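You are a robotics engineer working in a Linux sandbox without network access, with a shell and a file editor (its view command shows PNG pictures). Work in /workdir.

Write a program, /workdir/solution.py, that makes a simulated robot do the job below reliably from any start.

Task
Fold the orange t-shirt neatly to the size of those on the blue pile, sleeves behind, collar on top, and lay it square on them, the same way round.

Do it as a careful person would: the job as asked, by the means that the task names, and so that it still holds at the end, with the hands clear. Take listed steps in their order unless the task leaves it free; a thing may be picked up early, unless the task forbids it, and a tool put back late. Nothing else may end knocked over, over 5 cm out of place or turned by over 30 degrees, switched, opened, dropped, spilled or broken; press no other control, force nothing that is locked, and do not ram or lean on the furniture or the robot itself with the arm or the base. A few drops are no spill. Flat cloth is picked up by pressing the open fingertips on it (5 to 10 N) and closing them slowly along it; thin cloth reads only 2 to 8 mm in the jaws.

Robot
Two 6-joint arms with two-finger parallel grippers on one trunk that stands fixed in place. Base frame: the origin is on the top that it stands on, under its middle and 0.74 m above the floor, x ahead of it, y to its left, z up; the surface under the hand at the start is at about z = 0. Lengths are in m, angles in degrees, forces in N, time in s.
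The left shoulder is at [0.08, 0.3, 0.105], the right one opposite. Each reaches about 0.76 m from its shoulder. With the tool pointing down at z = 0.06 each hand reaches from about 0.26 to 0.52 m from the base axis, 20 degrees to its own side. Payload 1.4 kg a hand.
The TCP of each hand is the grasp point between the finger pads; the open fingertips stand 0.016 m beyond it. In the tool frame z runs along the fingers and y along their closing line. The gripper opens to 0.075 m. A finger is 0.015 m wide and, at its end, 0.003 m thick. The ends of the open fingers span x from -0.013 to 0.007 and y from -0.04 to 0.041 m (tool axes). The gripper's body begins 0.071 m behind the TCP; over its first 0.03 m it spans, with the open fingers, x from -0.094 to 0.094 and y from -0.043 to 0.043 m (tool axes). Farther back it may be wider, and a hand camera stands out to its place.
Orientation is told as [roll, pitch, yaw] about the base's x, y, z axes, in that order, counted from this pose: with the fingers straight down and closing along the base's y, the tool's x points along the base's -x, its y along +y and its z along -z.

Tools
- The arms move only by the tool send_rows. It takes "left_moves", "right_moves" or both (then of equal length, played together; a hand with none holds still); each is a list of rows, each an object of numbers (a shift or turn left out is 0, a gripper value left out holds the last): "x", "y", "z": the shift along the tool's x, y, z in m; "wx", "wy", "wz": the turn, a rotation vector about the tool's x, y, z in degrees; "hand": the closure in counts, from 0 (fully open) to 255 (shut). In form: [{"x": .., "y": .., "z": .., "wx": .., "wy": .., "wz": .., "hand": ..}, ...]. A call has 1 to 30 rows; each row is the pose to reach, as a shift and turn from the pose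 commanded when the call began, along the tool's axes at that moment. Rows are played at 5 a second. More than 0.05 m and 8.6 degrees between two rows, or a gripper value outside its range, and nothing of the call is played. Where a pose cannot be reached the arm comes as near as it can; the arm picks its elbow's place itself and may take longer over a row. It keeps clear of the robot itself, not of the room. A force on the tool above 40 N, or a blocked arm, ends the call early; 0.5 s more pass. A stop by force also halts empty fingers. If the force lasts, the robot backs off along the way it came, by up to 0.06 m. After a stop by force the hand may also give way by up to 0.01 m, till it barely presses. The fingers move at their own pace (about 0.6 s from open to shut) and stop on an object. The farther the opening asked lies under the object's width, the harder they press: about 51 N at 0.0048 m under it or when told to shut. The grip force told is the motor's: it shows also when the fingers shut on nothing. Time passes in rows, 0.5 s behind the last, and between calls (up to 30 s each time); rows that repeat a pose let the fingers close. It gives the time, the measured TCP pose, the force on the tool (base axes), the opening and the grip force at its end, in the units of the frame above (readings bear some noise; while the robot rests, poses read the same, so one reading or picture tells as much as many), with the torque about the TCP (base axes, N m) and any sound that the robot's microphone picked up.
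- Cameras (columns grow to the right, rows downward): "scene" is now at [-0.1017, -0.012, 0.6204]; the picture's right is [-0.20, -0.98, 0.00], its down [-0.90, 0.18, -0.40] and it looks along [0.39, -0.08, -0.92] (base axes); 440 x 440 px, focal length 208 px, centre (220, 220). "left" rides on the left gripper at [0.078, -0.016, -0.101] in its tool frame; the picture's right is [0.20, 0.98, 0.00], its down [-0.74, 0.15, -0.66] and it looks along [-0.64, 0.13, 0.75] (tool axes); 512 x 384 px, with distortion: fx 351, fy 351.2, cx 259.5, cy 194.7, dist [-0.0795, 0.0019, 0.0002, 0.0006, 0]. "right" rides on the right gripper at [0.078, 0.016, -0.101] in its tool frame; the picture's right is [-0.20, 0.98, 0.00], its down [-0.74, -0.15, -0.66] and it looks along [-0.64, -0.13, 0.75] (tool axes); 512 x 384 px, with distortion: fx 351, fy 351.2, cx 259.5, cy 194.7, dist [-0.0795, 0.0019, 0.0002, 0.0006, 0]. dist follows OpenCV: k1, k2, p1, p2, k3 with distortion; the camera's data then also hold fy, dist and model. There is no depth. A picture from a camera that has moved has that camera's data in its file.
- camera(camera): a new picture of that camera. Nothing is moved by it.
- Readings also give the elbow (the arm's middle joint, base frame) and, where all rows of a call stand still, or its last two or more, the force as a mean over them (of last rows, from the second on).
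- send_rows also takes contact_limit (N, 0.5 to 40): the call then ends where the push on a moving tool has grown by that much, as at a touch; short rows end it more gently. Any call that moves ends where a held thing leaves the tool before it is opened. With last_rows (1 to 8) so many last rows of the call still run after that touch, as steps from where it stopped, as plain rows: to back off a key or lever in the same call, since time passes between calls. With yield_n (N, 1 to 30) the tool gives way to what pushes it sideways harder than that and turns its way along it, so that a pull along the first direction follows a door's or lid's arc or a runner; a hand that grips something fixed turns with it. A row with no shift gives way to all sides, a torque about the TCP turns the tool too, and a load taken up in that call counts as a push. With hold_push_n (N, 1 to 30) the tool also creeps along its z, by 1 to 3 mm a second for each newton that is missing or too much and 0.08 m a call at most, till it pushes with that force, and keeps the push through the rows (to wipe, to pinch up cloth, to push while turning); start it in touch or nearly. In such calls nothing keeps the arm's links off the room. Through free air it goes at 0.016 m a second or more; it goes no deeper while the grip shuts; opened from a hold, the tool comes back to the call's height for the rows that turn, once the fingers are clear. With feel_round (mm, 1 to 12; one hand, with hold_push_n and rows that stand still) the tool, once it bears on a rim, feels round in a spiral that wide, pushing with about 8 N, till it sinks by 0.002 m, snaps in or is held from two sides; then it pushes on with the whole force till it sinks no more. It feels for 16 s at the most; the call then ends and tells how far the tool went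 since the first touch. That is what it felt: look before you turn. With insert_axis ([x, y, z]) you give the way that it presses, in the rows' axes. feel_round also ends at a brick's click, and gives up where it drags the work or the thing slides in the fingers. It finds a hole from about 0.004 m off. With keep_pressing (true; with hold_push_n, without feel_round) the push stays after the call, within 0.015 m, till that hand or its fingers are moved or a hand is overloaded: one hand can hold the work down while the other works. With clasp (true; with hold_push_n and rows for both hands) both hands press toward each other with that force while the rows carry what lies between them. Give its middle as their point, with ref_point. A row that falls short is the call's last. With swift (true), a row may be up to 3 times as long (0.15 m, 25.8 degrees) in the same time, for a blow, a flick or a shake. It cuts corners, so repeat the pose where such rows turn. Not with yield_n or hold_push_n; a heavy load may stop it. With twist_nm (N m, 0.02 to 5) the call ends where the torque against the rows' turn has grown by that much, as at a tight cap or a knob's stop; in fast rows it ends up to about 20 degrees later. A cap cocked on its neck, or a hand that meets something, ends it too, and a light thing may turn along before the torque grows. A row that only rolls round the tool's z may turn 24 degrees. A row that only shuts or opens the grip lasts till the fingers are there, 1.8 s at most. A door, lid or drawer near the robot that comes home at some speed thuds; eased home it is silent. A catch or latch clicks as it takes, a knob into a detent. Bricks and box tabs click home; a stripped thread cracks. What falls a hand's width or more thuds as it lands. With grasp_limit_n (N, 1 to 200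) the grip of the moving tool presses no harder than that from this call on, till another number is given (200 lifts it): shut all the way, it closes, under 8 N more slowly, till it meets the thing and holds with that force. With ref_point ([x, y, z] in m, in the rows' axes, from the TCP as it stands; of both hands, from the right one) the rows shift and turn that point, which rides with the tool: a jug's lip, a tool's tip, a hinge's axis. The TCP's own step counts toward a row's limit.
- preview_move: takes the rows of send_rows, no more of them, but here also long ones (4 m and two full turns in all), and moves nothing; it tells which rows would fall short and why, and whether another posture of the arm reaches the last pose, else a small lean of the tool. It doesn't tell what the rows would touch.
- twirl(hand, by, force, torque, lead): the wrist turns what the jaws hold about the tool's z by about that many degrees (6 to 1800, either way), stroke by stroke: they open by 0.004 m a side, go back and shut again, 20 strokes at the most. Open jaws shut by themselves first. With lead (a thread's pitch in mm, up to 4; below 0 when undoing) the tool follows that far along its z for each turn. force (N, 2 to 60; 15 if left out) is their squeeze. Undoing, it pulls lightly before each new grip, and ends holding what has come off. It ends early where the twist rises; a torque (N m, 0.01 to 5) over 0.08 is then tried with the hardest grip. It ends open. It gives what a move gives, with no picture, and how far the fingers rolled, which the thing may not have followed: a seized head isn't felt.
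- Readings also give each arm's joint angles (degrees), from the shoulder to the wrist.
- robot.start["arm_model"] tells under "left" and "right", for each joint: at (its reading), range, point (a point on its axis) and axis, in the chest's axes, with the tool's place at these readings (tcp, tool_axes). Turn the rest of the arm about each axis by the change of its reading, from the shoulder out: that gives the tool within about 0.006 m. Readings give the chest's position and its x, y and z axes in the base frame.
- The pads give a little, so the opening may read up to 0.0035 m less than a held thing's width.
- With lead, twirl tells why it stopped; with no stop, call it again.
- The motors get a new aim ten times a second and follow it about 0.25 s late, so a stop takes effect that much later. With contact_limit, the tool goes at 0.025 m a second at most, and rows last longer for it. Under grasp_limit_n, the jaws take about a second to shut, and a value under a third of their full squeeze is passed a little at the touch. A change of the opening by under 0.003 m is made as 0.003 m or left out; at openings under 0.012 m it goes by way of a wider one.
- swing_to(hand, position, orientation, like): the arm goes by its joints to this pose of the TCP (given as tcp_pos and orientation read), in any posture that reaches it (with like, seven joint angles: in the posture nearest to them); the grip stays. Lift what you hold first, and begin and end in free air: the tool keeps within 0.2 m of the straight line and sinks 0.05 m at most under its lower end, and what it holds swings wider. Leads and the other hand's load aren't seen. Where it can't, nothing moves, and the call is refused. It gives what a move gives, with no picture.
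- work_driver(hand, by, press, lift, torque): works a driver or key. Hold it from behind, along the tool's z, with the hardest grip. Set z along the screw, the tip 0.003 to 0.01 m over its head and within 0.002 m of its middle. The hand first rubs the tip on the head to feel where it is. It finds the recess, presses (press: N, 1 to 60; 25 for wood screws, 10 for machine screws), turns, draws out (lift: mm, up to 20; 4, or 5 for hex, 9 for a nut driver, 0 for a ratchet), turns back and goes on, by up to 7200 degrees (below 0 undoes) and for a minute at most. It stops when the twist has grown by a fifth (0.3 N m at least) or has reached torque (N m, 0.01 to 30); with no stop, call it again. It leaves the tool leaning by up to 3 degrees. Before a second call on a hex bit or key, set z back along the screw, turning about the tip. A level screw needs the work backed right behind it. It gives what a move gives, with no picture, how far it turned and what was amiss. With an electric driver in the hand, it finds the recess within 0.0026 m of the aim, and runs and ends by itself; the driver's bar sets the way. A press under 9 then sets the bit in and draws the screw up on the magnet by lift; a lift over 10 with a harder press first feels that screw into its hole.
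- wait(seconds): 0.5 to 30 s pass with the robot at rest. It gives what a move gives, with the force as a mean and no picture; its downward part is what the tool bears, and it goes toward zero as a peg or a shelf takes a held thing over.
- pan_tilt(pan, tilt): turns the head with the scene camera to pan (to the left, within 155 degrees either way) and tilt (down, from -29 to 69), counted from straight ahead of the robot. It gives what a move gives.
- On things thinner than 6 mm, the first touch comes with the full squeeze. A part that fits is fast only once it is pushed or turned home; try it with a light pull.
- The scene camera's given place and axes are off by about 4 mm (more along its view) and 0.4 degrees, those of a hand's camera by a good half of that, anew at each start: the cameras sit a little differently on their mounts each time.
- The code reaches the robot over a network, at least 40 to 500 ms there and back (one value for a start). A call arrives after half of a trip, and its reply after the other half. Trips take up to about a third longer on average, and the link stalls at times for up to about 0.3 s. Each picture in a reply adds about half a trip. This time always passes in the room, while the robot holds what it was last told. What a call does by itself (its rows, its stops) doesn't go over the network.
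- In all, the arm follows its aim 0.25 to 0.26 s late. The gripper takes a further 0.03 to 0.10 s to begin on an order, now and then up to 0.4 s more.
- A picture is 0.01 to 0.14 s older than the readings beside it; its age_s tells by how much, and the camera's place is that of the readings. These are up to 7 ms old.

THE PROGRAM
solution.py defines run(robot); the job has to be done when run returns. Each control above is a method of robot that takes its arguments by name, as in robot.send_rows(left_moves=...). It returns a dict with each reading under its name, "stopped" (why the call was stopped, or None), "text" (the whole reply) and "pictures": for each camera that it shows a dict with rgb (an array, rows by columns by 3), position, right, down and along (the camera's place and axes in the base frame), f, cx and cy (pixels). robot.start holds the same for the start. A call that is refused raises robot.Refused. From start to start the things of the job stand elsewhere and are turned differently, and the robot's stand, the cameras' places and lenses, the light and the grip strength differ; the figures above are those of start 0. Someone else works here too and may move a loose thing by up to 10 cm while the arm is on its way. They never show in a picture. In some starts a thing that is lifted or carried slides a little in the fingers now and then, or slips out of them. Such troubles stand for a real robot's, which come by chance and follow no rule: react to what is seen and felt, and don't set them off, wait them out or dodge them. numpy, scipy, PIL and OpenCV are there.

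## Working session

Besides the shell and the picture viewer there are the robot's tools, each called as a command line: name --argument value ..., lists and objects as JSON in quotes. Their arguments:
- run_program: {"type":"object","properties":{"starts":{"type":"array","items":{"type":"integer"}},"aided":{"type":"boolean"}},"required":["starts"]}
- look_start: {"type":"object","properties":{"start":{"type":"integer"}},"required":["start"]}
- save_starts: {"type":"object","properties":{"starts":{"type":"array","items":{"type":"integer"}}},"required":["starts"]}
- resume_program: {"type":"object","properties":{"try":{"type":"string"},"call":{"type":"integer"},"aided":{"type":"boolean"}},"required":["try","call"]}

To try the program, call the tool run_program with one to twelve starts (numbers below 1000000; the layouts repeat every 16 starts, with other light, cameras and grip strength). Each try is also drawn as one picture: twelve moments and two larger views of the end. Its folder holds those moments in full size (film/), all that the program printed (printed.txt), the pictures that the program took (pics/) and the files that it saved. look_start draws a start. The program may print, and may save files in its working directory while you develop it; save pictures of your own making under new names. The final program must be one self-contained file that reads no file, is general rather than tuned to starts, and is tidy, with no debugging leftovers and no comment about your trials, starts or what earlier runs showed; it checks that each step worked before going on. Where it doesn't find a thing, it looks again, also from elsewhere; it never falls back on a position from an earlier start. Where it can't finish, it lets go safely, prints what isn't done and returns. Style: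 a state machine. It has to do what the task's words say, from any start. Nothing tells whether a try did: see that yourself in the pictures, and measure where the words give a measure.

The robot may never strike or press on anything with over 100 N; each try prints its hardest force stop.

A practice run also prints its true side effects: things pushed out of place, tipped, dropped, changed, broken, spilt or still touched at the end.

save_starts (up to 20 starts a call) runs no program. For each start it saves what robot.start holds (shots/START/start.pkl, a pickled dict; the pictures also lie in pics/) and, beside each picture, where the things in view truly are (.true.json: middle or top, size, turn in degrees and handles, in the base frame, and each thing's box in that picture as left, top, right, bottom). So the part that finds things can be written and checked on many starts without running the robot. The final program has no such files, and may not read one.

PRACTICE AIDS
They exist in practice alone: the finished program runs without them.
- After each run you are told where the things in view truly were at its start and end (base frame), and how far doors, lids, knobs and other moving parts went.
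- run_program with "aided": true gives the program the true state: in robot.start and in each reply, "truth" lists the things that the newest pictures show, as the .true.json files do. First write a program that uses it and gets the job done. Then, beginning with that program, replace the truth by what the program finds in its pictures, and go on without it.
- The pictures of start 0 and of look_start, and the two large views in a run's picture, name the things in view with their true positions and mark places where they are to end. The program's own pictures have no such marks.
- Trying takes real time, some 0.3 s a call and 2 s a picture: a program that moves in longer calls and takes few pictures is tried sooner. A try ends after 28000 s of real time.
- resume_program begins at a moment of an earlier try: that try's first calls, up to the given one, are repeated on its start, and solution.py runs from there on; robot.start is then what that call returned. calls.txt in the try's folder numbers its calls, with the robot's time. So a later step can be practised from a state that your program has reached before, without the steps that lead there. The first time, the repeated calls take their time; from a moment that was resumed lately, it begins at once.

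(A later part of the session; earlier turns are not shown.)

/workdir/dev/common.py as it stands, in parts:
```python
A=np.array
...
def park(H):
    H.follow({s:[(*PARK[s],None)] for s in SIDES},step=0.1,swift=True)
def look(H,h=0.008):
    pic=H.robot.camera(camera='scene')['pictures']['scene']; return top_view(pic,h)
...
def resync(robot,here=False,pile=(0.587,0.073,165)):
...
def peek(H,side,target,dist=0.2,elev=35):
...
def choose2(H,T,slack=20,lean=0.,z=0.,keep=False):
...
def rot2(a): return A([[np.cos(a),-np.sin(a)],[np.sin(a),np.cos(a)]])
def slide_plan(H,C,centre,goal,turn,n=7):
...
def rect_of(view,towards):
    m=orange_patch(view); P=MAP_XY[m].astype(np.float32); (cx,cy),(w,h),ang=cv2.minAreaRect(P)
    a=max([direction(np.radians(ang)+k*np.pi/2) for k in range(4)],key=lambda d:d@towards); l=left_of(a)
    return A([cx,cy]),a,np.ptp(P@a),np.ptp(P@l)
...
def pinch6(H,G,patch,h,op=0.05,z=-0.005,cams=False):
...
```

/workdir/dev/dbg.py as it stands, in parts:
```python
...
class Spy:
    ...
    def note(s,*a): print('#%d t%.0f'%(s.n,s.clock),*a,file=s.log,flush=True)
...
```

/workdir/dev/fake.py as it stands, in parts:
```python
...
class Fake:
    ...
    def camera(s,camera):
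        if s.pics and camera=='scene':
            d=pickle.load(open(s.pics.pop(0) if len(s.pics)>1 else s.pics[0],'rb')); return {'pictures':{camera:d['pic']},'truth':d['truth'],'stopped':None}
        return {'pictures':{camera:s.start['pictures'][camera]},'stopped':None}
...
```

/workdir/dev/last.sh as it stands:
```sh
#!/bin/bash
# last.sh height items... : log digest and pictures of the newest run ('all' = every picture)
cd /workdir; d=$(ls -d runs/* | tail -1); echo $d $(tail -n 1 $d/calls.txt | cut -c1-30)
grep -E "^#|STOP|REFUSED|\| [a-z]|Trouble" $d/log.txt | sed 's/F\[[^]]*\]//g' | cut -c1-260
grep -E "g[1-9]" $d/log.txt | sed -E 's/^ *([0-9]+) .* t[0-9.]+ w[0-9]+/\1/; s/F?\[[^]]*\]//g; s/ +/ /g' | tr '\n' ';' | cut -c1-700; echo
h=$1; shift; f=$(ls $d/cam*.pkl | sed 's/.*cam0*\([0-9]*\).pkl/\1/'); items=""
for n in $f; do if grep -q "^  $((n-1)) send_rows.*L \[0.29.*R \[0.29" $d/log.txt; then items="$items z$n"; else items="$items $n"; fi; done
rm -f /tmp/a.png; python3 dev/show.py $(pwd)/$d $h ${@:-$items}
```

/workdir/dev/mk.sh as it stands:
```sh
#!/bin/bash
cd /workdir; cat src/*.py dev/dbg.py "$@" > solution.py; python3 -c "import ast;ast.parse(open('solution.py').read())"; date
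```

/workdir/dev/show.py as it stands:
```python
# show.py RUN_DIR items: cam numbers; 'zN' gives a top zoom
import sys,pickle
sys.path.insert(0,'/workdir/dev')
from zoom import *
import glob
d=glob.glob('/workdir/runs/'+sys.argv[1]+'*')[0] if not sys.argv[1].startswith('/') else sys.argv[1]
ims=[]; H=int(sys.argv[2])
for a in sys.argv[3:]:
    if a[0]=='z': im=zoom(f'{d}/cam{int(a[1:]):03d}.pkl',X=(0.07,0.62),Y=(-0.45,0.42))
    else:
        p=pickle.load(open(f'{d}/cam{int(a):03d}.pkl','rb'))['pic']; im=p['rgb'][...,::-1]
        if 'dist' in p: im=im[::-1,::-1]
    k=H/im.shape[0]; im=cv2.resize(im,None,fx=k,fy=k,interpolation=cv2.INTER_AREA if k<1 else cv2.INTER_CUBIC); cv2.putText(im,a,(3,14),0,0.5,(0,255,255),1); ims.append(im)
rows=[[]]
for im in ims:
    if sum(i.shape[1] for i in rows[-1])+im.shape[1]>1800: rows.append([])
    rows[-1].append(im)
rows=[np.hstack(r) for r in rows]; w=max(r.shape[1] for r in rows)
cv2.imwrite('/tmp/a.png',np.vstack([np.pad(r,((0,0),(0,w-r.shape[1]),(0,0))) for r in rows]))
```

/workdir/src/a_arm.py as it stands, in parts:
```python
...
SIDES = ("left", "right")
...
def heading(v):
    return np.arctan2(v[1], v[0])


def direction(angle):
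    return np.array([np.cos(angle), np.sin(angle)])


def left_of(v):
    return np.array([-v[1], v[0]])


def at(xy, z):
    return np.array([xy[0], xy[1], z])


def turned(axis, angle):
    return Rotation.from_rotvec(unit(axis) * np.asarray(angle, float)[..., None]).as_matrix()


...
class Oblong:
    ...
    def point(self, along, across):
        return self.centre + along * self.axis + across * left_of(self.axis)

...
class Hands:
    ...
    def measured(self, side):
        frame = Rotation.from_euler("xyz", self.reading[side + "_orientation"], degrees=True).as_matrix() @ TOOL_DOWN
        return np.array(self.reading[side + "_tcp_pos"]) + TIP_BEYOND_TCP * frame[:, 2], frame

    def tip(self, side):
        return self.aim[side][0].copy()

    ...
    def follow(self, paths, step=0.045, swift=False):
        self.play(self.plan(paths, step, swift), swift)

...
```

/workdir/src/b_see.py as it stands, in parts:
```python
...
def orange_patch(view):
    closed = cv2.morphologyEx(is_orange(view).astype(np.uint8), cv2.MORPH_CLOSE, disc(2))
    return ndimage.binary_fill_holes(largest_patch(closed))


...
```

View /tmp/a.png

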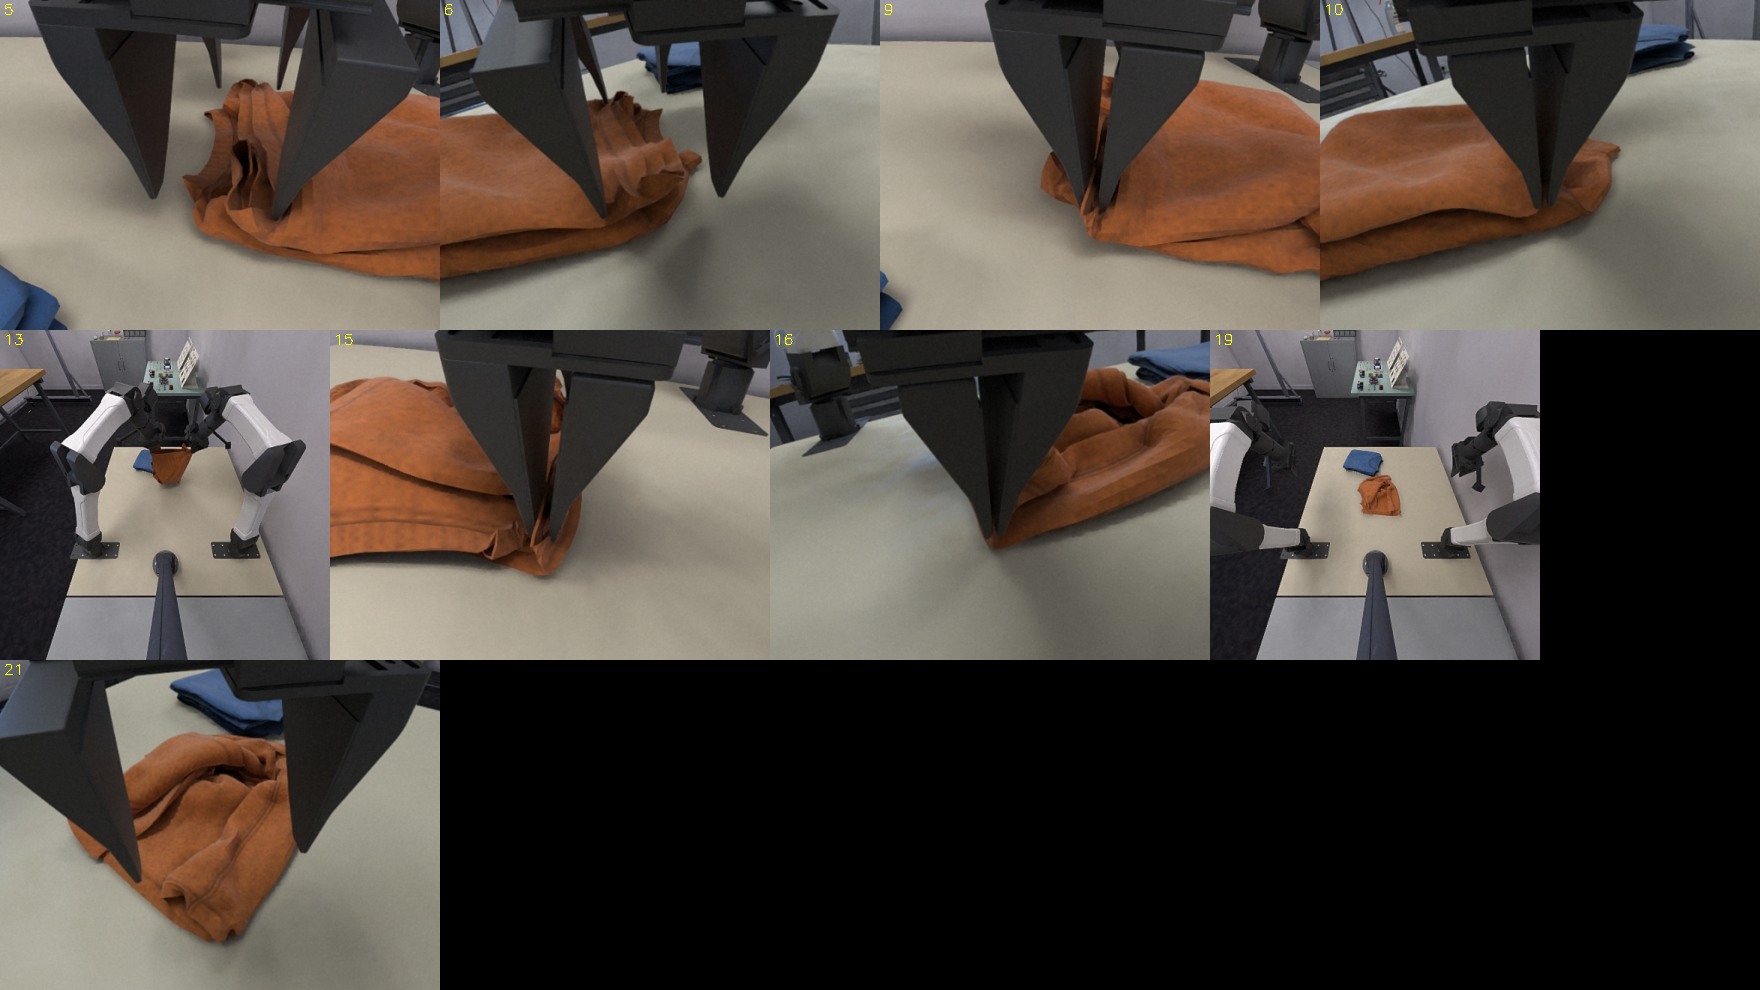

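```bash
cd /workdir; cat > dev/exp27.py <<'E'
def run(robot):
    robot,H=resync(robot)
    try:
        c=A([0.575,0.075]); H.table.pile=None
        P=slide_plan(H,{'left':c},c,A([0.37,0.17]),np.radians(-75)); T,F=P['left']
        H.follow({'left':[(T[0]+[0,0,0.1],F[0],0.075)]},step=0.1,swift=True)
        for z in (0.055,0.045,0.035,0.027):
            H.follow({'left':[(T[0]+[0,0,z],F[0],0.075)]}); robot.note(z,H.measured('left')[0].round(4),H.reading['left_ft_force'])
        robot.camera(camera='left')
        H.follow({'left':[(t+[0,0,z],f,0.075) for t,f in zip(T[1:],F[1:])]+[(T[-1]+[0,0,zz],F[-1],0.075) for zz in (z,0.06,0.11)]},step=0.03)
        park(H); look(H); peek(H,'left',A([0.37,0.17,0.02]),dist=0.3,elev=35); park(H)
    except Exception as e:
        robot.note('EXC',traceback.format_exc()); print('EXC',e)
E
dev/mk.sh dev/common.py dev/exp27.py; python3 dev/fake.py 11; grep -E "^#|Trouble|Error" /tmp/fk_start11/log.txt | cut -c1-200
```

```text
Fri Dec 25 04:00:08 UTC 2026
11 clock 14
#5 t3 0.055 [0.575 0.075 0.055] [0.0, -0.2, -0.3]
#6 t4 0.045 [0.575 0.075 0.045] [0.0, -0.2, -0.3]
#7 t4 0.035 [0.575 0.075 0.035] [0.0, -0.2, -0.3]
#8 t5 0.027 [0.575 0.075 0.027] [0.0, -0.2, -0.3]
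```

resume_program --try "038_start11" --call 126 --aided true

```text
start 11: the program ran to its end; ended at 198 s after 15 calls; force stops 0; side effects: trial pile was pushed out of place; picture: runs/061_start11/film.png
truly, at the start (base frame, m): orange t-shirt middle [0.16, 0.06, 0.028], its own corners (two of the hem, then the upper outer ends) [[0.184, 0.121, 0.002], [0.094, 0.101, 0.002], [0.064, 0.074, 0.001], [0.246, 0.096, 0.001]], the middle of its top edge [0.13, -0.037, 0.002], 21% lying open; folded blue t-shirt middle [0.587, 0.073, 0.031], turned 165.0 degrees; folded blue t-shirt middle [0.587, 0.064, 0.01], turned 162.0 degrees
truly, at the end (base frame, m): orange t-shirt middle [0.277, -0.12, 0.007], its own corners (two of the hem, then the upper outer ends) [[0.054, -0.147, 0.011], [0.071, -0.051, 0.007], [0.378, -0.198, 0.005], [0.373, -0.1, 0.022]], the middle of its top edge [0.466, -0.135, 0.004], 52% lying open; folded blue t-shirt middle [0.398, 0.166, 0.031], turned 112.0 degrees; folded blue t-shirt middle [0.403, 0.148, 0.01], turned 113.0 degrees
```

```bash
cd /workdir; dev/last.sh 420
```

```text
runs/061_start11 141 197.7 s send_rows
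#5 t187 0.055 [0.5737 0.0747 0.0572] [-11.2, 4.6, -3.7]
#6 t188 0.045 [0.5741 0.0751 0.0476] [11.2, -3.5, 3.1]
#7 t188 0.035 [0.5751 0.0741 0.0439] [6.1, -1.9, 4.3]
#8 t189 0.027 [0.576  0.0742 0.0411] [5.8, -2.2, 6.8]
```

View /tmp/a.png

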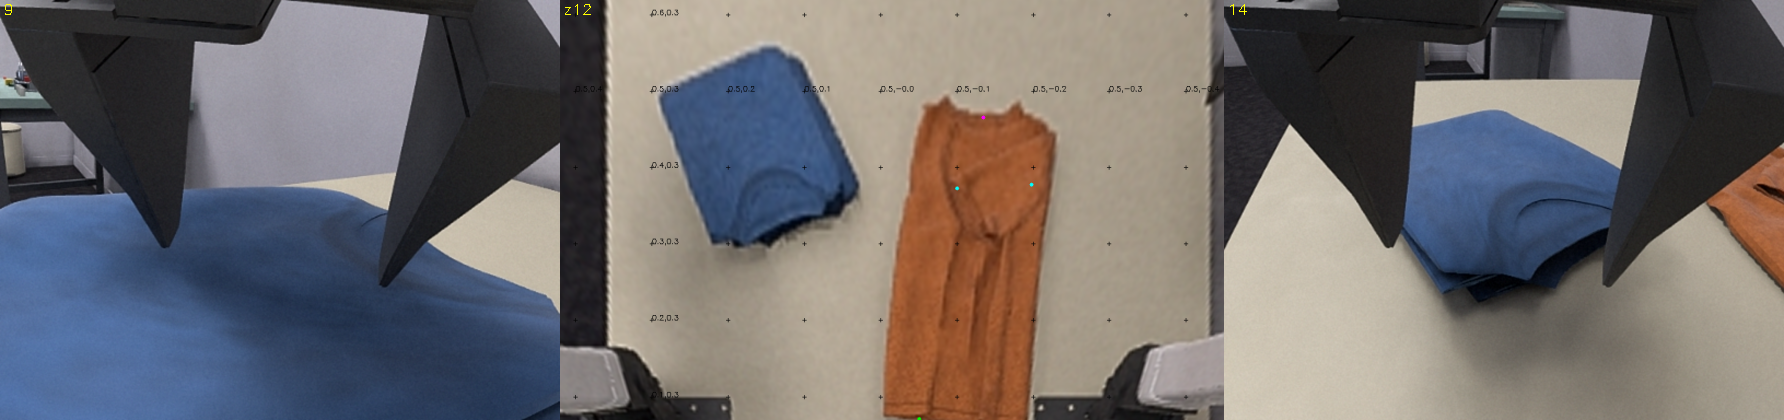

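```bash
cd /workdir; cat > dev/exp28.py <<'E'
def run(robot):
    robot,H=resync(robot,pile=(0.398,0.166,112))
    try:
        v=look(H,0.006); pile=H.table.pile
        c,a,L,W=rect_of(v,A([1,0.])) if 'fk' not in os.getcwd() else (A([0.274,-0.115]),direction(-0.1),0.422,0.19)
        l=left_of(a); robot.note(c,a,L,W)
        top=c+a*L/2; sg={'left':1,'right':-1}; off=W/2-0.022
        P={s:top-a*0.053+l*sg[s]*off for s in SIDES}
        inw={s:-rot2(np.radians(20)*sg[s])@a for s in SIDES}
        F=choose2(H,{s:(P[s]-inw[s]*0.02,inw[s]) for s in SIDES},slack=10,lean=np.radians(4))
        real=pinch6(H,{s:(P[s],inw[s],F[s]) for s in SIDES},orange_patch(v),0.005,op=0.046,z=-0.004,cams=True)
        e=-pile.axis; O=pile.point(pile.length/2,0)
        def go(pts,**k): H.follow({s:[(at(m+left_of(d)*sg[s]*(off+0.004)+(real[s]-P[s])*0.5,z),turned([0,0,1],heading(d)-heading(a)-np.radians(tw)*sg[s])@F[s],None) for m,d,z,tw in pts] for s in SIDES},**k)
        m=top-a*0.053
        go([(m,a,0.06,0),(m-a*0.05,a,0.17,5),(A([0.29,-0.1]),a,0.31,10)],step=0.035)
        robot.camera(camera='scene')
        go([(A([0.255,0.0]),direction(0.2),0.31,15),(O-e*0.03+left_of(e)*0.015,e,0.31,20)],step=0.03)
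        robot.camera(camera='scene')
        go([(O+e*0.1,e,0.31,20),(O+e*0.17,e,0.305,20)],step=0.03)
        robot.camera(camera='scene')
        go([(O+e*0.235,e,0.30,20)],step=0.03)
        robot.camera(camera='scene')
    except Exception as e:
        robot.note('EXC',traceback.format_exc()); print('EXC',e)
E
dev/mk.sh dev/common.py dev/exp28.py; python3 dev/fake.py 11; grep -E "^#|Trouble|Error" /tmp/fk_start11/log.txt | cut -c1-200
```

```text
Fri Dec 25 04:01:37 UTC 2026
11 clock 16
#4 t0 [ 0.274 -0.115] [ 0.99500417 -0.09983342] 0.422 0.19
#4 t0 choose {'left': 'yaw-76 tilt25 lean-4', 'right': 'yaw-106 tilt-1 lean-4'} room 0.026
#7 t3 shift left [0. 0.] lag [-0. -0.  0.]
#8 t3 shift right [0. 0.] lag [-0. -0.  0.]
#9 t5 touch {'left': ([-0.0, 0.0, -0.0], -0.3), 'right': ([0.0, 0.0, -0.0], -0.7)}
#10 t5 shift2 left [0. 0.]
#11 t5 shift2 right [0. 0.]
#14 t7 held {'left': 0.003, 'right': 0.003}
```

resume_program --try "061_start11" --call 141 --aided true

```text
start 11: the program ran to its end; ended at 220 s after 22 calls; force stops 0; side effects: trial pile was pushed out of place; trial tee is still touched; picture: runs/062_start11/film.png
truly, at the start (base frame, m): orange t-shirt middle [0.16, 0.06, 0.028], its own corners (two of the hem, then the upper outer ends) [[0.184, 0.121, 0.002], [0.094, 0.101, 0.002], [0.064, 0.074, 0.001], [0.246, 0.096, 0.001]], the middle of its top edge [0.13, -0.037, 0.002], 21% lying open; folded blue t-shirt middle [0.587, 0.073, 0.031], turned 165.0 degrees; folded blue t-shirt middle [0.587, 0.064, 0.01], turned 162.0 degrees
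truly, at the end (base frame, m): orange t-shirt middle [0.427, 0.192, 0.145], its own corners (two of the hem, then the upper outer ends) [[0.277, 0.1, 0.033], [0.257, 0.191, 0.017], [0.521, 0.18, 0.206], [0.489, 0.191, 0.187]], the middle of its top edge [0.496, 0.208, 0.28], 33% lying open; folded blue t-shirt middle [0.398, 0.166, 0.031], turned 112.0 degrees; folded blue t-shirt middle [0.403, 0.148, 0.01], turned 113.0 degrees
```

```bash
cd /workdir; dev/last.sh 400 10 11 13 14 16 18 20 22; grep "scene" $(ls -d runs/* | tail -1)/log.txt | cut -c1-250
```

```text
runs/062_start11 163 219.5 s camera
#4 t200 [ 0.27445802 -0.11514778] [ 0.99490318 -0.10083485] 0.4220674987284525 0.19254066209487775
#4 t200 choose {'left': 'yaw-76 tilt25 lean-4', 'right': 'yaw-106 tilt-1 lean-4'} room 0.029
#7 t203 shift left [-0.004 -0.002] lag [-0.     -0.0024 -0.0023]
#8 t203 shift right [-0.006 -0.002] lag [-0.0009  0.0005 -0.0032]
#9 t206 touch {'left': ([-0.0005, -0.0027, 0.0137], 4.1), 'right': ([0.0011, -0.0003, 0.0103], 5.3)}
#10 t206 shift2 left [0.    0.002]
#11 t206 shift2 right [-0.006  0.   ]
#14 t210 held {'left': 0.004, 'right': 0.0025}
12 L w0.0040 g18 R w0.0025 g55 n=15;15 L w0.0040 g17 R w0.0023 g55 n=11;17 L w0.0040 g17 R w0.0023 g55 n=9;19 L w0.0040 g18 R w0.0023 g55 n=8;21 L w0.0040 g17 R w0.0023 g55 n=3;

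  4 camera t200.3 w2 scene oc [[0.054, -0.147, 0.011], [0.071, -0.051, 0.007], [0.378, -0.198, 0.005], [0.373, -0.1, 0.022]] neck [0.466, -0.135, 0.004] open 0.52 top 0.035
  16 camera t212.8 w52 scene oc [[0.129, -0.139, 0.012], [0.132, -0.043, 0.007], [0.29, -0.148, 0.245], [0.275, -0.104, 0.221]] neck [0.288, -0.095, 0.316] open 0.23 top 0.332
  18 camera t215.4 w62 scene oc [[0.183, 0.001, 0.012], [0.123, 0.08, 0.007], [0.278, 0.085, 0.248], [0.248, 0.097, 0.215]] neck [0.249, 0.119, 0.316] open 0.22 top 0.333
  20 camera t217.9 w74 scene oc [[0.234, 0.078, 0.011], [0.22, 0.176, 0.007], [0.46, 0.155, 0.222], [0.429, 0.165, 0.199]] neck [0.437, 0.184, 0.295] open 0.31 top 0.326
  22 camera t219.4 w82 scene oc [[0.277, 0.1, 0.033], [0.257, 0.191, 0.017], [0.521, 0.18, 0.206], [0.489, 0.191, 0.187]] neck [0.496, 0.208, 0.28] open 0.33 top 0.317
```

View /tmp/a.png

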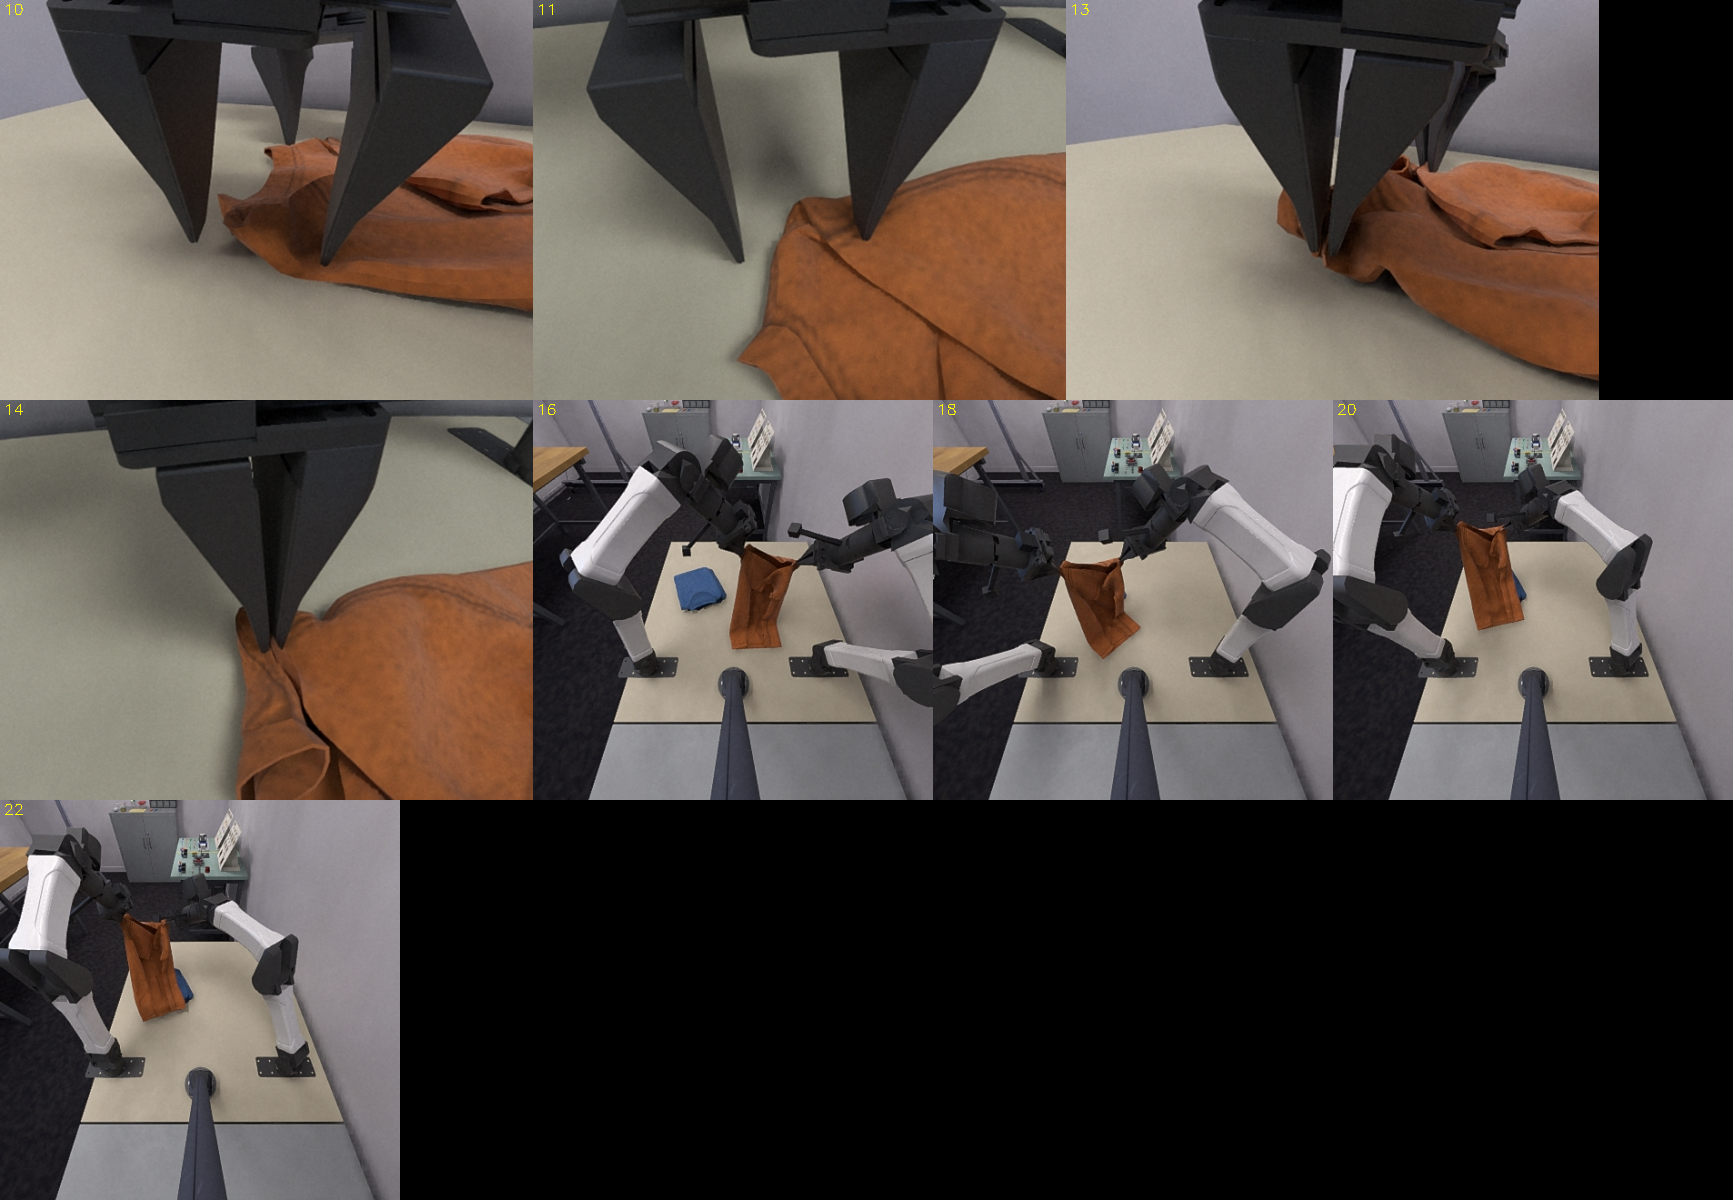

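```bash
cd /workdir; cat > dev/exp29.py <<'E'
def run(robot):
    robot,H=resync(robot,here=True,pile=(0.398,0.166,112))
    try:
        pile=H.table.pile; e=-pile.axis; O=pile.point(pile.length/2,0); l=left_of(e); sg={'left':1,'right':-1}; off=0.078
        F={s:H.aim[s][1] for s in SIDES}
        def go(pts,fr=None,**k): H.follow({s:[(at(O+e*q+l*(t+sg[s]*off),z),None if fr is None else fr[s],None) for q,t,z in pts] for s in SIDES},**k)
        go([(0.25,-0.06,0.305),(0.27,-0.06,0.305),(0.275,-0.0,0.30)],step=0.03)
        robot.camera(camera='scene')
        G=choose2(H,{s:(O+e*0.04+l*sg[s]*off,rot2(-np.radians(10)*sg[s])@e) for s in SIDES},slack=10,z=0.05,keep=True)
        go([(0.24,0,0.26),(0.17,0,0.205)],G,step=0.03)
        robot.camera(camera='scene')
        go([(0.07,0,0.11),(0.04,0,0.062)],G,step=0.03)
        for s in SIDES: robot.camera(camera=s)
        H.follow({s:[(H.tip(s)+at(-e*q,z),None,o) for q,z,o in ((0,0,0.),(0,0,0.025),(0,0,0.025),(0.012,0.002,0.025),(0.025,0.012,0.025),(0.035,0.05,0.025),(0.035,0.08,0.025))] for s in SIDES})
        park(H); look(H); peek(H,'right',A([0.39,0.16,0.05]),dist=0.3,elev=35); park(H); peek(H,'left',A([0.39,0.16,0.05]),dist=0.33,elev=50)
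    except Exception as e:
        robot.note('EXC',traceback.format_exc()); print('EXC',e)
E
dev/mk.sh dev/common.py dev/exp29.py
```

```text
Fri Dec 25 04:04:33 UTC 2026
```

resume_program --try "062_start11" --call 163 --aided true

```text
start 11: the program ran to its end; ended at 237 s after 18 calls; force stops 0; side effects: trial pile was pushed out of place; picture: runs/063_start11/film.png
truly, at the start (base frame, m): orange t-shirt middle [0.16, 0.06, 0.028], its own corners (two of the hem, then the upper outer ends) [[0.184, 0.121, 0.002], [0.094, 0.101, 0.002], [0.064, 0.074, 0.001], [0.246, 0.096, 0.001]], the middle of its top edge [0.13, -0.037, 0.002], 21% lying open; folded blue t-shirt middle [0.587, 0.073, 0.031], turned 165.0 degrees; folded blue t-shirt middle [0.587, 0.064, 0.01], turned 162.0 degrees
truly, at the end (base frame, m): orange t-shirt middle [0.407, 0.17, 0.053], its own corners (two of the hem, then the upper outer ends) [[0.356, 0.106, 0.052], [0.32, 0.201, 0.048], [0.4, 0.141, 0.056], [0.412, 0.085, 0.048]], the middle of its top edge [0.311, 0.132, 0.043], 31% lying open; folded blue t-shirt middle [0.398, 0.166, 0.031], turned 112.0 degrees; folded blue t-shirt middle [0.403, 0.148, 0.01], turned 113.0 degrees
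```

```bash
cd /workdir; dev/last.sh 420; grep "scene" $(ls -d runs/* | tail -1)/log.txt | cut -c1-250
```

```text
runs/063_start11 181 237.2 s camera
#5 t224 choose {'left': 'yaw-78 tilt15 lean-0', 'right': 'yaw-58 tilt-15 lean0'} room 0.025
2 L w0.0040 g18;3 R w0.0023 g55;4 L w0.0040 g17 R w0.0023 g55 n=8;6 L w0.0038 g18 R w0.0023 g55 n=6;8 L w0.0038 g17 R w0.0023 g55 n=7;

  5 camera t224.5 w27 scene oc [[0.357, 0.106, 0.052], [0.32, 0.2, 0.049], [0.566, 0.192, 0.202], [0.537, 0.203, 0.187]] neck [0.532, 0.224, 0.277] open 0.32 top 0.31
  7 camera t226.5 w40 scene oc [[0.357, 0.106, 0.052], [0.32, 0.201, 0.049], [0.411, 0.16, 0.096], [0.426, 0.096, 0.089]] neck [0.434, 0.18, 0.194] open 0.28 top 0.222
  13 camera t232.4 w79 scene oc [[0.356, 0.106, 0.052], [0.32, 0.201, 0.048], [0.4, 0.141, 0.056], [0.412, 0.085, 0.048]] neck [0.311, 0.132, 0.043] open 0.31 top 0.085
```

View /tmp/a.png

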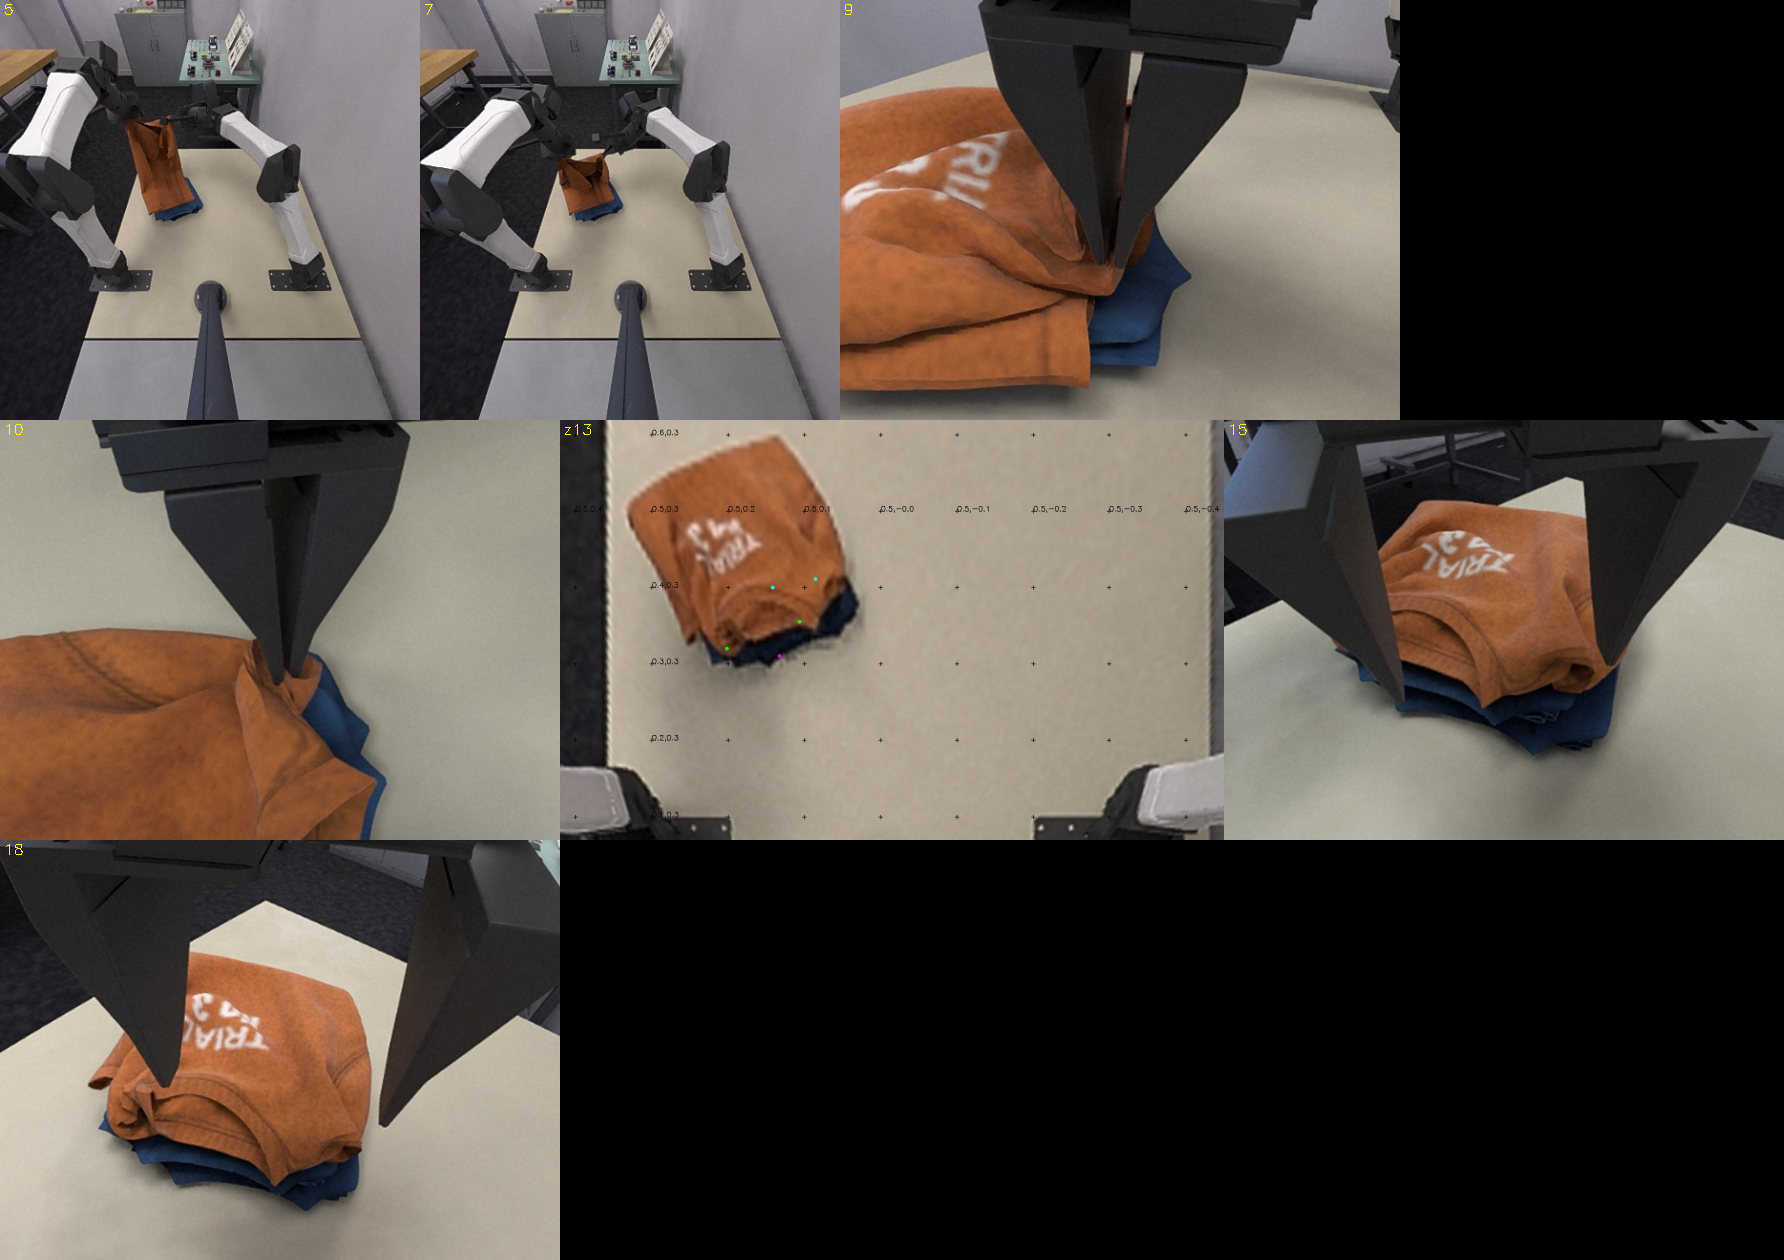

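```bash
cd /workdir; ls runs/005_start0 | head -40; cat dev/exp1.py | cut -c1-200; cat dev/sheet.py
```

```text
calls.txt
cam004.pkl
cam010.pkl
cam014.pkl
cam021.pkl
cam025.pkl
cam032.pkl
cam036.pkl
cam043.pkl
cam047.pkl
film
film.png
log.txt
pics
printed.txt
solution.py
t004_heap.jpg
t014_line.jpg
t025_line.jpg
t036_line.jpg
t047_diag.jpg
PARK={s:(at([0.30,ARM_BASE[s][1]*1.1],0.22),tool_frame(0.,np.radians(25))) for s in SIDES}
def radial(side,xy,tilt=0.):
    return tool_frame(heading(np.asarray(xy[:2])-ARM_BASE[side]),np.radians(tilt))
def park(H):
    H.follow({s:[(*PARK[s],None)] for s in SIDES},step=0.1,swift=True)
def look(H):
    pic=H.robot.camera(camera='scene')['pictures']['scene']; return top_view(pic,0.008)
def best_frame(side,xy,close,z=0.0,slack=25):
    "close: closing direction angle"
    dev,flip,tilt=np.meshgrid(np.radians(np.arange(-slack,slack+1,5)),[-1,1],np.radians(np.arange(-45,61,5)),indexing='ij')
    yaw=(close+dev+flip*np.pi/2).ravel(); F=tool_frame(yaw,tilt.ravel())
    j,ok,e,w=solve_arm(side,at(xy,z),F)
    ok&=solve_arm(side,at(xy,z+0.05),F)[1]
    cost=np.abs(tilt.ravel())+np.abs(dev.ravel())*0.8+0.3*np.abs(j[:,5])+np.where(ok,0,100)
    i=cost.argmin(); return cost[i],F[i]
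def pinch(H,G,opening=0.045,z=-0.008):
    H.follow({s:[(at(xy,0.10),F,opening)] for s,(xy,F) in G.items()},step=0.1,swift=True)
    H.follow({s:[(at(xy,0.04),F,None),(at(xy,z+0.012),F,None),(at(xy,z),F,None),(at(xy,z),F,None)] for s,(xy,F) in G.items()})
    H.follow({s:[(at(xy,z+dz),F,o) for dz,o in ((0.001,opening*.7),(0.002,opening*.4),(0.003,opening*.15),(0.005,0),(0.008,0),(0.012,0))] for s,(xy,F) in G.items()})
def plan_line(free,side,L=0.52):
    rng=np.random.default_rng(0); n=6000
    A=rng.uniform([0.1,-0.4],[0.6,0.4],(n,2)); th=rng.uniform(-np.pi,np.pi,n); B=A+L*direction(th).T
    cl=np.min([sample(free,A+(B-A)*t) for t in np.linspace(0,1,7)],0)
    rB=np.linalg.norm(B-ARM_BASE[side],axis=1); rA=np.linalg.norm(A-ARM_BASE[side],axis=1)
    rA2=np.minimum(*[np.linalg.norm(A-ARM_BASE[s],axis=1) for s in SIDES])
    cost=-np.minimum(cl,0.1)*5+3*np.maximum(0,rB-0.42)+5*np.maximum(0,0.2-rB)+3*np.maximum(0,rA2-0.42)+5*np.maximum(0,0.2-rA2)+np.maximum(0,rA-0.5)+3*np.maximum(0,0.25-rA)
    i=cost.argmin(); return A[i],B[i]
def hang_and_lay(H,side,free):
    A,B=plan_line(free,side)
    out=A-ARM_BASE[side]; top=ARM_BASE[side]+unit(out)*np.clip(np.linalg.norm(out),0.28,0.45)
    p=H.tip(side)
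    H.follow({side:[(at(p,0.12),None,None)]})
    if H.width(side)<0.0005: H.robot.note('EMPTY')
    F=radial(side,top,105)
    H.follow({side:[(at(top,0.64),F,None)]},step=0.07,swift=True)
    H.follow({side:[(at(top,z),F,None) for z in (0.52,0.64,0.52,0.64,0.64,0.64)]},step=0.14,swift=True)
    H.robot.camera(camera='scene')
    H.follow({side:[(at(top+(B-top)*0.1,0.5),radial(side,top,90),None),(at(top+(B-top)*0.8,0.1),radial(side,B,15),None),(at(B,0.02),radial(side,B,0),None)]},step=0.06,swift=True)
    H.follow({side:[(at(B,0.02),None,0.05),(at(B,0.02),None,0.05),(at(B,0.03),None,0.05),(at(B,0.12),None,0.05)]})
    return A,B
def run(robot):
    robot=Spy(robot); H=Hands(robot)
    try:
        robot.pan_tilt(pan=0,tilt=55)
        for s in SIDES: H.swing(s,*PARK[s])
        v=look(H); xe=far_edge(v); pile=blue_patch(v)
        X,Y=MAP_XY[...,0],MAP_XY[...,1]
        table=(X<xe)&(X>0.07)&(np.abs(Y)<0.42)&~((X<0.12)&(np.abs(Y)>0.19))
        free=signed_distance(table&~pile)
        m=orange_patch(v); c=MAP_XY[m].mean(0); save_top(robot,v,'heap',[c])
        side='left' if c[1]>0 else 'right'; F=radial(side,c)
        H.follow({side:[(at(c,0.12),F,0.045),(at(c,0.05),F,0.045)]})
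        H.follow({side:[(at(c,0.05),F,0)]},hold=1)
        for k in range(3):
            A,B=hang_and_lay(H,side,free)
            park(H); v=look(H); m=orange_patch(v); P=MAP_XY[m]
            d=np.linalg.norm(P-B,axis=1); tip=P[d.argmax()]
            near=P[np.linalg.norm(P-tip,axis=1)<0.05].mean(0); u=unit(near-tip)
            g=tip+u*0.012
            if k<2:
                opts={s:best_frame(s,g,heading(u)+(np.pi/2 if START%2 else 0)) for s in SIDES}
                side=min(SIDES,key=lambda s:opts[s][0]+np.linalg.norm(g-ARM_BASE[s]))
                save_top(robot,v,'line',[g],[[A,B]])
                pinch(H,{side:(g,opts[side][1])},0.04)
        tip2=P[np.linalg.norm(P-tip,axis=1).argmax()]; u2=unit(P[np.linalg.norm(P-tip2,axis=1)<0.05].mean(0)-tip2); g2=tip2+u2*0.012
        save_top(robot,v,'line',[g,g2],[[A,B]])
        ends=sorted([(g,u),(g2,u2)],key=lambda e:-e[0][1])
        pinch(H,{s:(e[0],best_frame(s,e[0],heading(e[1])+np.pi/2,slack=90)[1]) for s,e in zip(SIDES,ends)},0.04)
        D=np.linalg.norm(g-g2); robot.note('D',D)
        H.follow({s:[(at(H.tip(s),0.1),None,None)] for s in SIDES})
        sg={'left':1,'right':-1}
        H.follow({s:[(np.array([0.42,sg[s]*D/2,0.4]),tool_frame(-sg[s]*0.5,1.1),None)] for s in SIDES})
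        H.follow({s:[(np.array([0.42,sg[s]*D/2,z]),None,None) for z in (0.3,0.42,0.3,0.42,0.42,0.42)] for s in SIDES},step=0.14,swift=True)
        robot.camera(camera='scene')
        H.follow({s:[(np.array([0.46,sg[s]*D/2,0.28]),None,None),(np.array([0.22,sg[s]*D/2,0.06]),tool_frame(-sg[s]*0.3,0.),None),(np.array([0.19,sg[s]*D/2,0.05]),None,None)] for s in SIDES})
        H.follow({s:[(H.tip(s),None,0.05)]*3+[(at(H.tip(s),0.13),None,None)] for s in SIDES})
        park(H); v=look(H); save_top(robot,v,'diag')
    except Exception as e:
        robot.note('EXC',traceback.format_exc()); print('EXC',e)
import sys,glob,cv2,numpy as np,re
# sheet.py RUN pattern width starts... : one row per start
run,pat,w=sys.argv[1],sys.argv[2],int(sys.argv[3]); starts=sys.argv[4:] or sorted((d.split('start')[-1] for d in glob.glob(f'/workdir/runs/{run}_*')),key=int)
cols=1760//w; cells=[]
for s in starts:
    fs=[f for f in sorted(glob.glob(f'/workdir/runs/{run}_*start{s}/t*.jpg')) if re.search(pat,f.split('/')[-1])]
    row=[]
    for f in fs:
        im=cv2.imread(f); h=int(w*0.72); k=min(w/im.shape[1],h/im.shape[0]); im=cv2.resize(im,None,fx=k,fy=k,interpolation=cv2.INTER_AREA if k<1 else cv2.INTER_CUBIC)[:h,:w]
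        c=np.zeros((h,w,3),np.uint8); c[:im.shape[0],:im.shape[1]]=im
        t=f's{s} '+f.split('/')[-1][1:-4]; cv2.putText(c,t,(2,12),0,0.45,(0,0,0),3); cv2.putText(c,t,(2,12),0,0.45,(0,255,255),1); row.append(c)
    cells.append(row)
n=max(map(len,cells)); blank=np.zeros((int(w*0.72),w,3),np.uint8)
if n<=cols//2 or n==1:
    flat=[c for r in cells for c in r+[blank]*(n-len(r))]; cols=cols//n*n
else:
    cols=min(cols,n); flat=[c for r in cells for c in r+[blank]*(-len(r)%cols)]
flat+=[blank]*(-len(flat)%cols)
cv2.imwrite('/tmp/a.png',np.vstack([np.hstack(flat[i:i+cols]) for i in range(0,len(flat),cols)]))
```

```bash
cd /workdir; python3 dev/sheet.py 005 . 340 0 1 2 4 5 7
```

```text
(no output)
```

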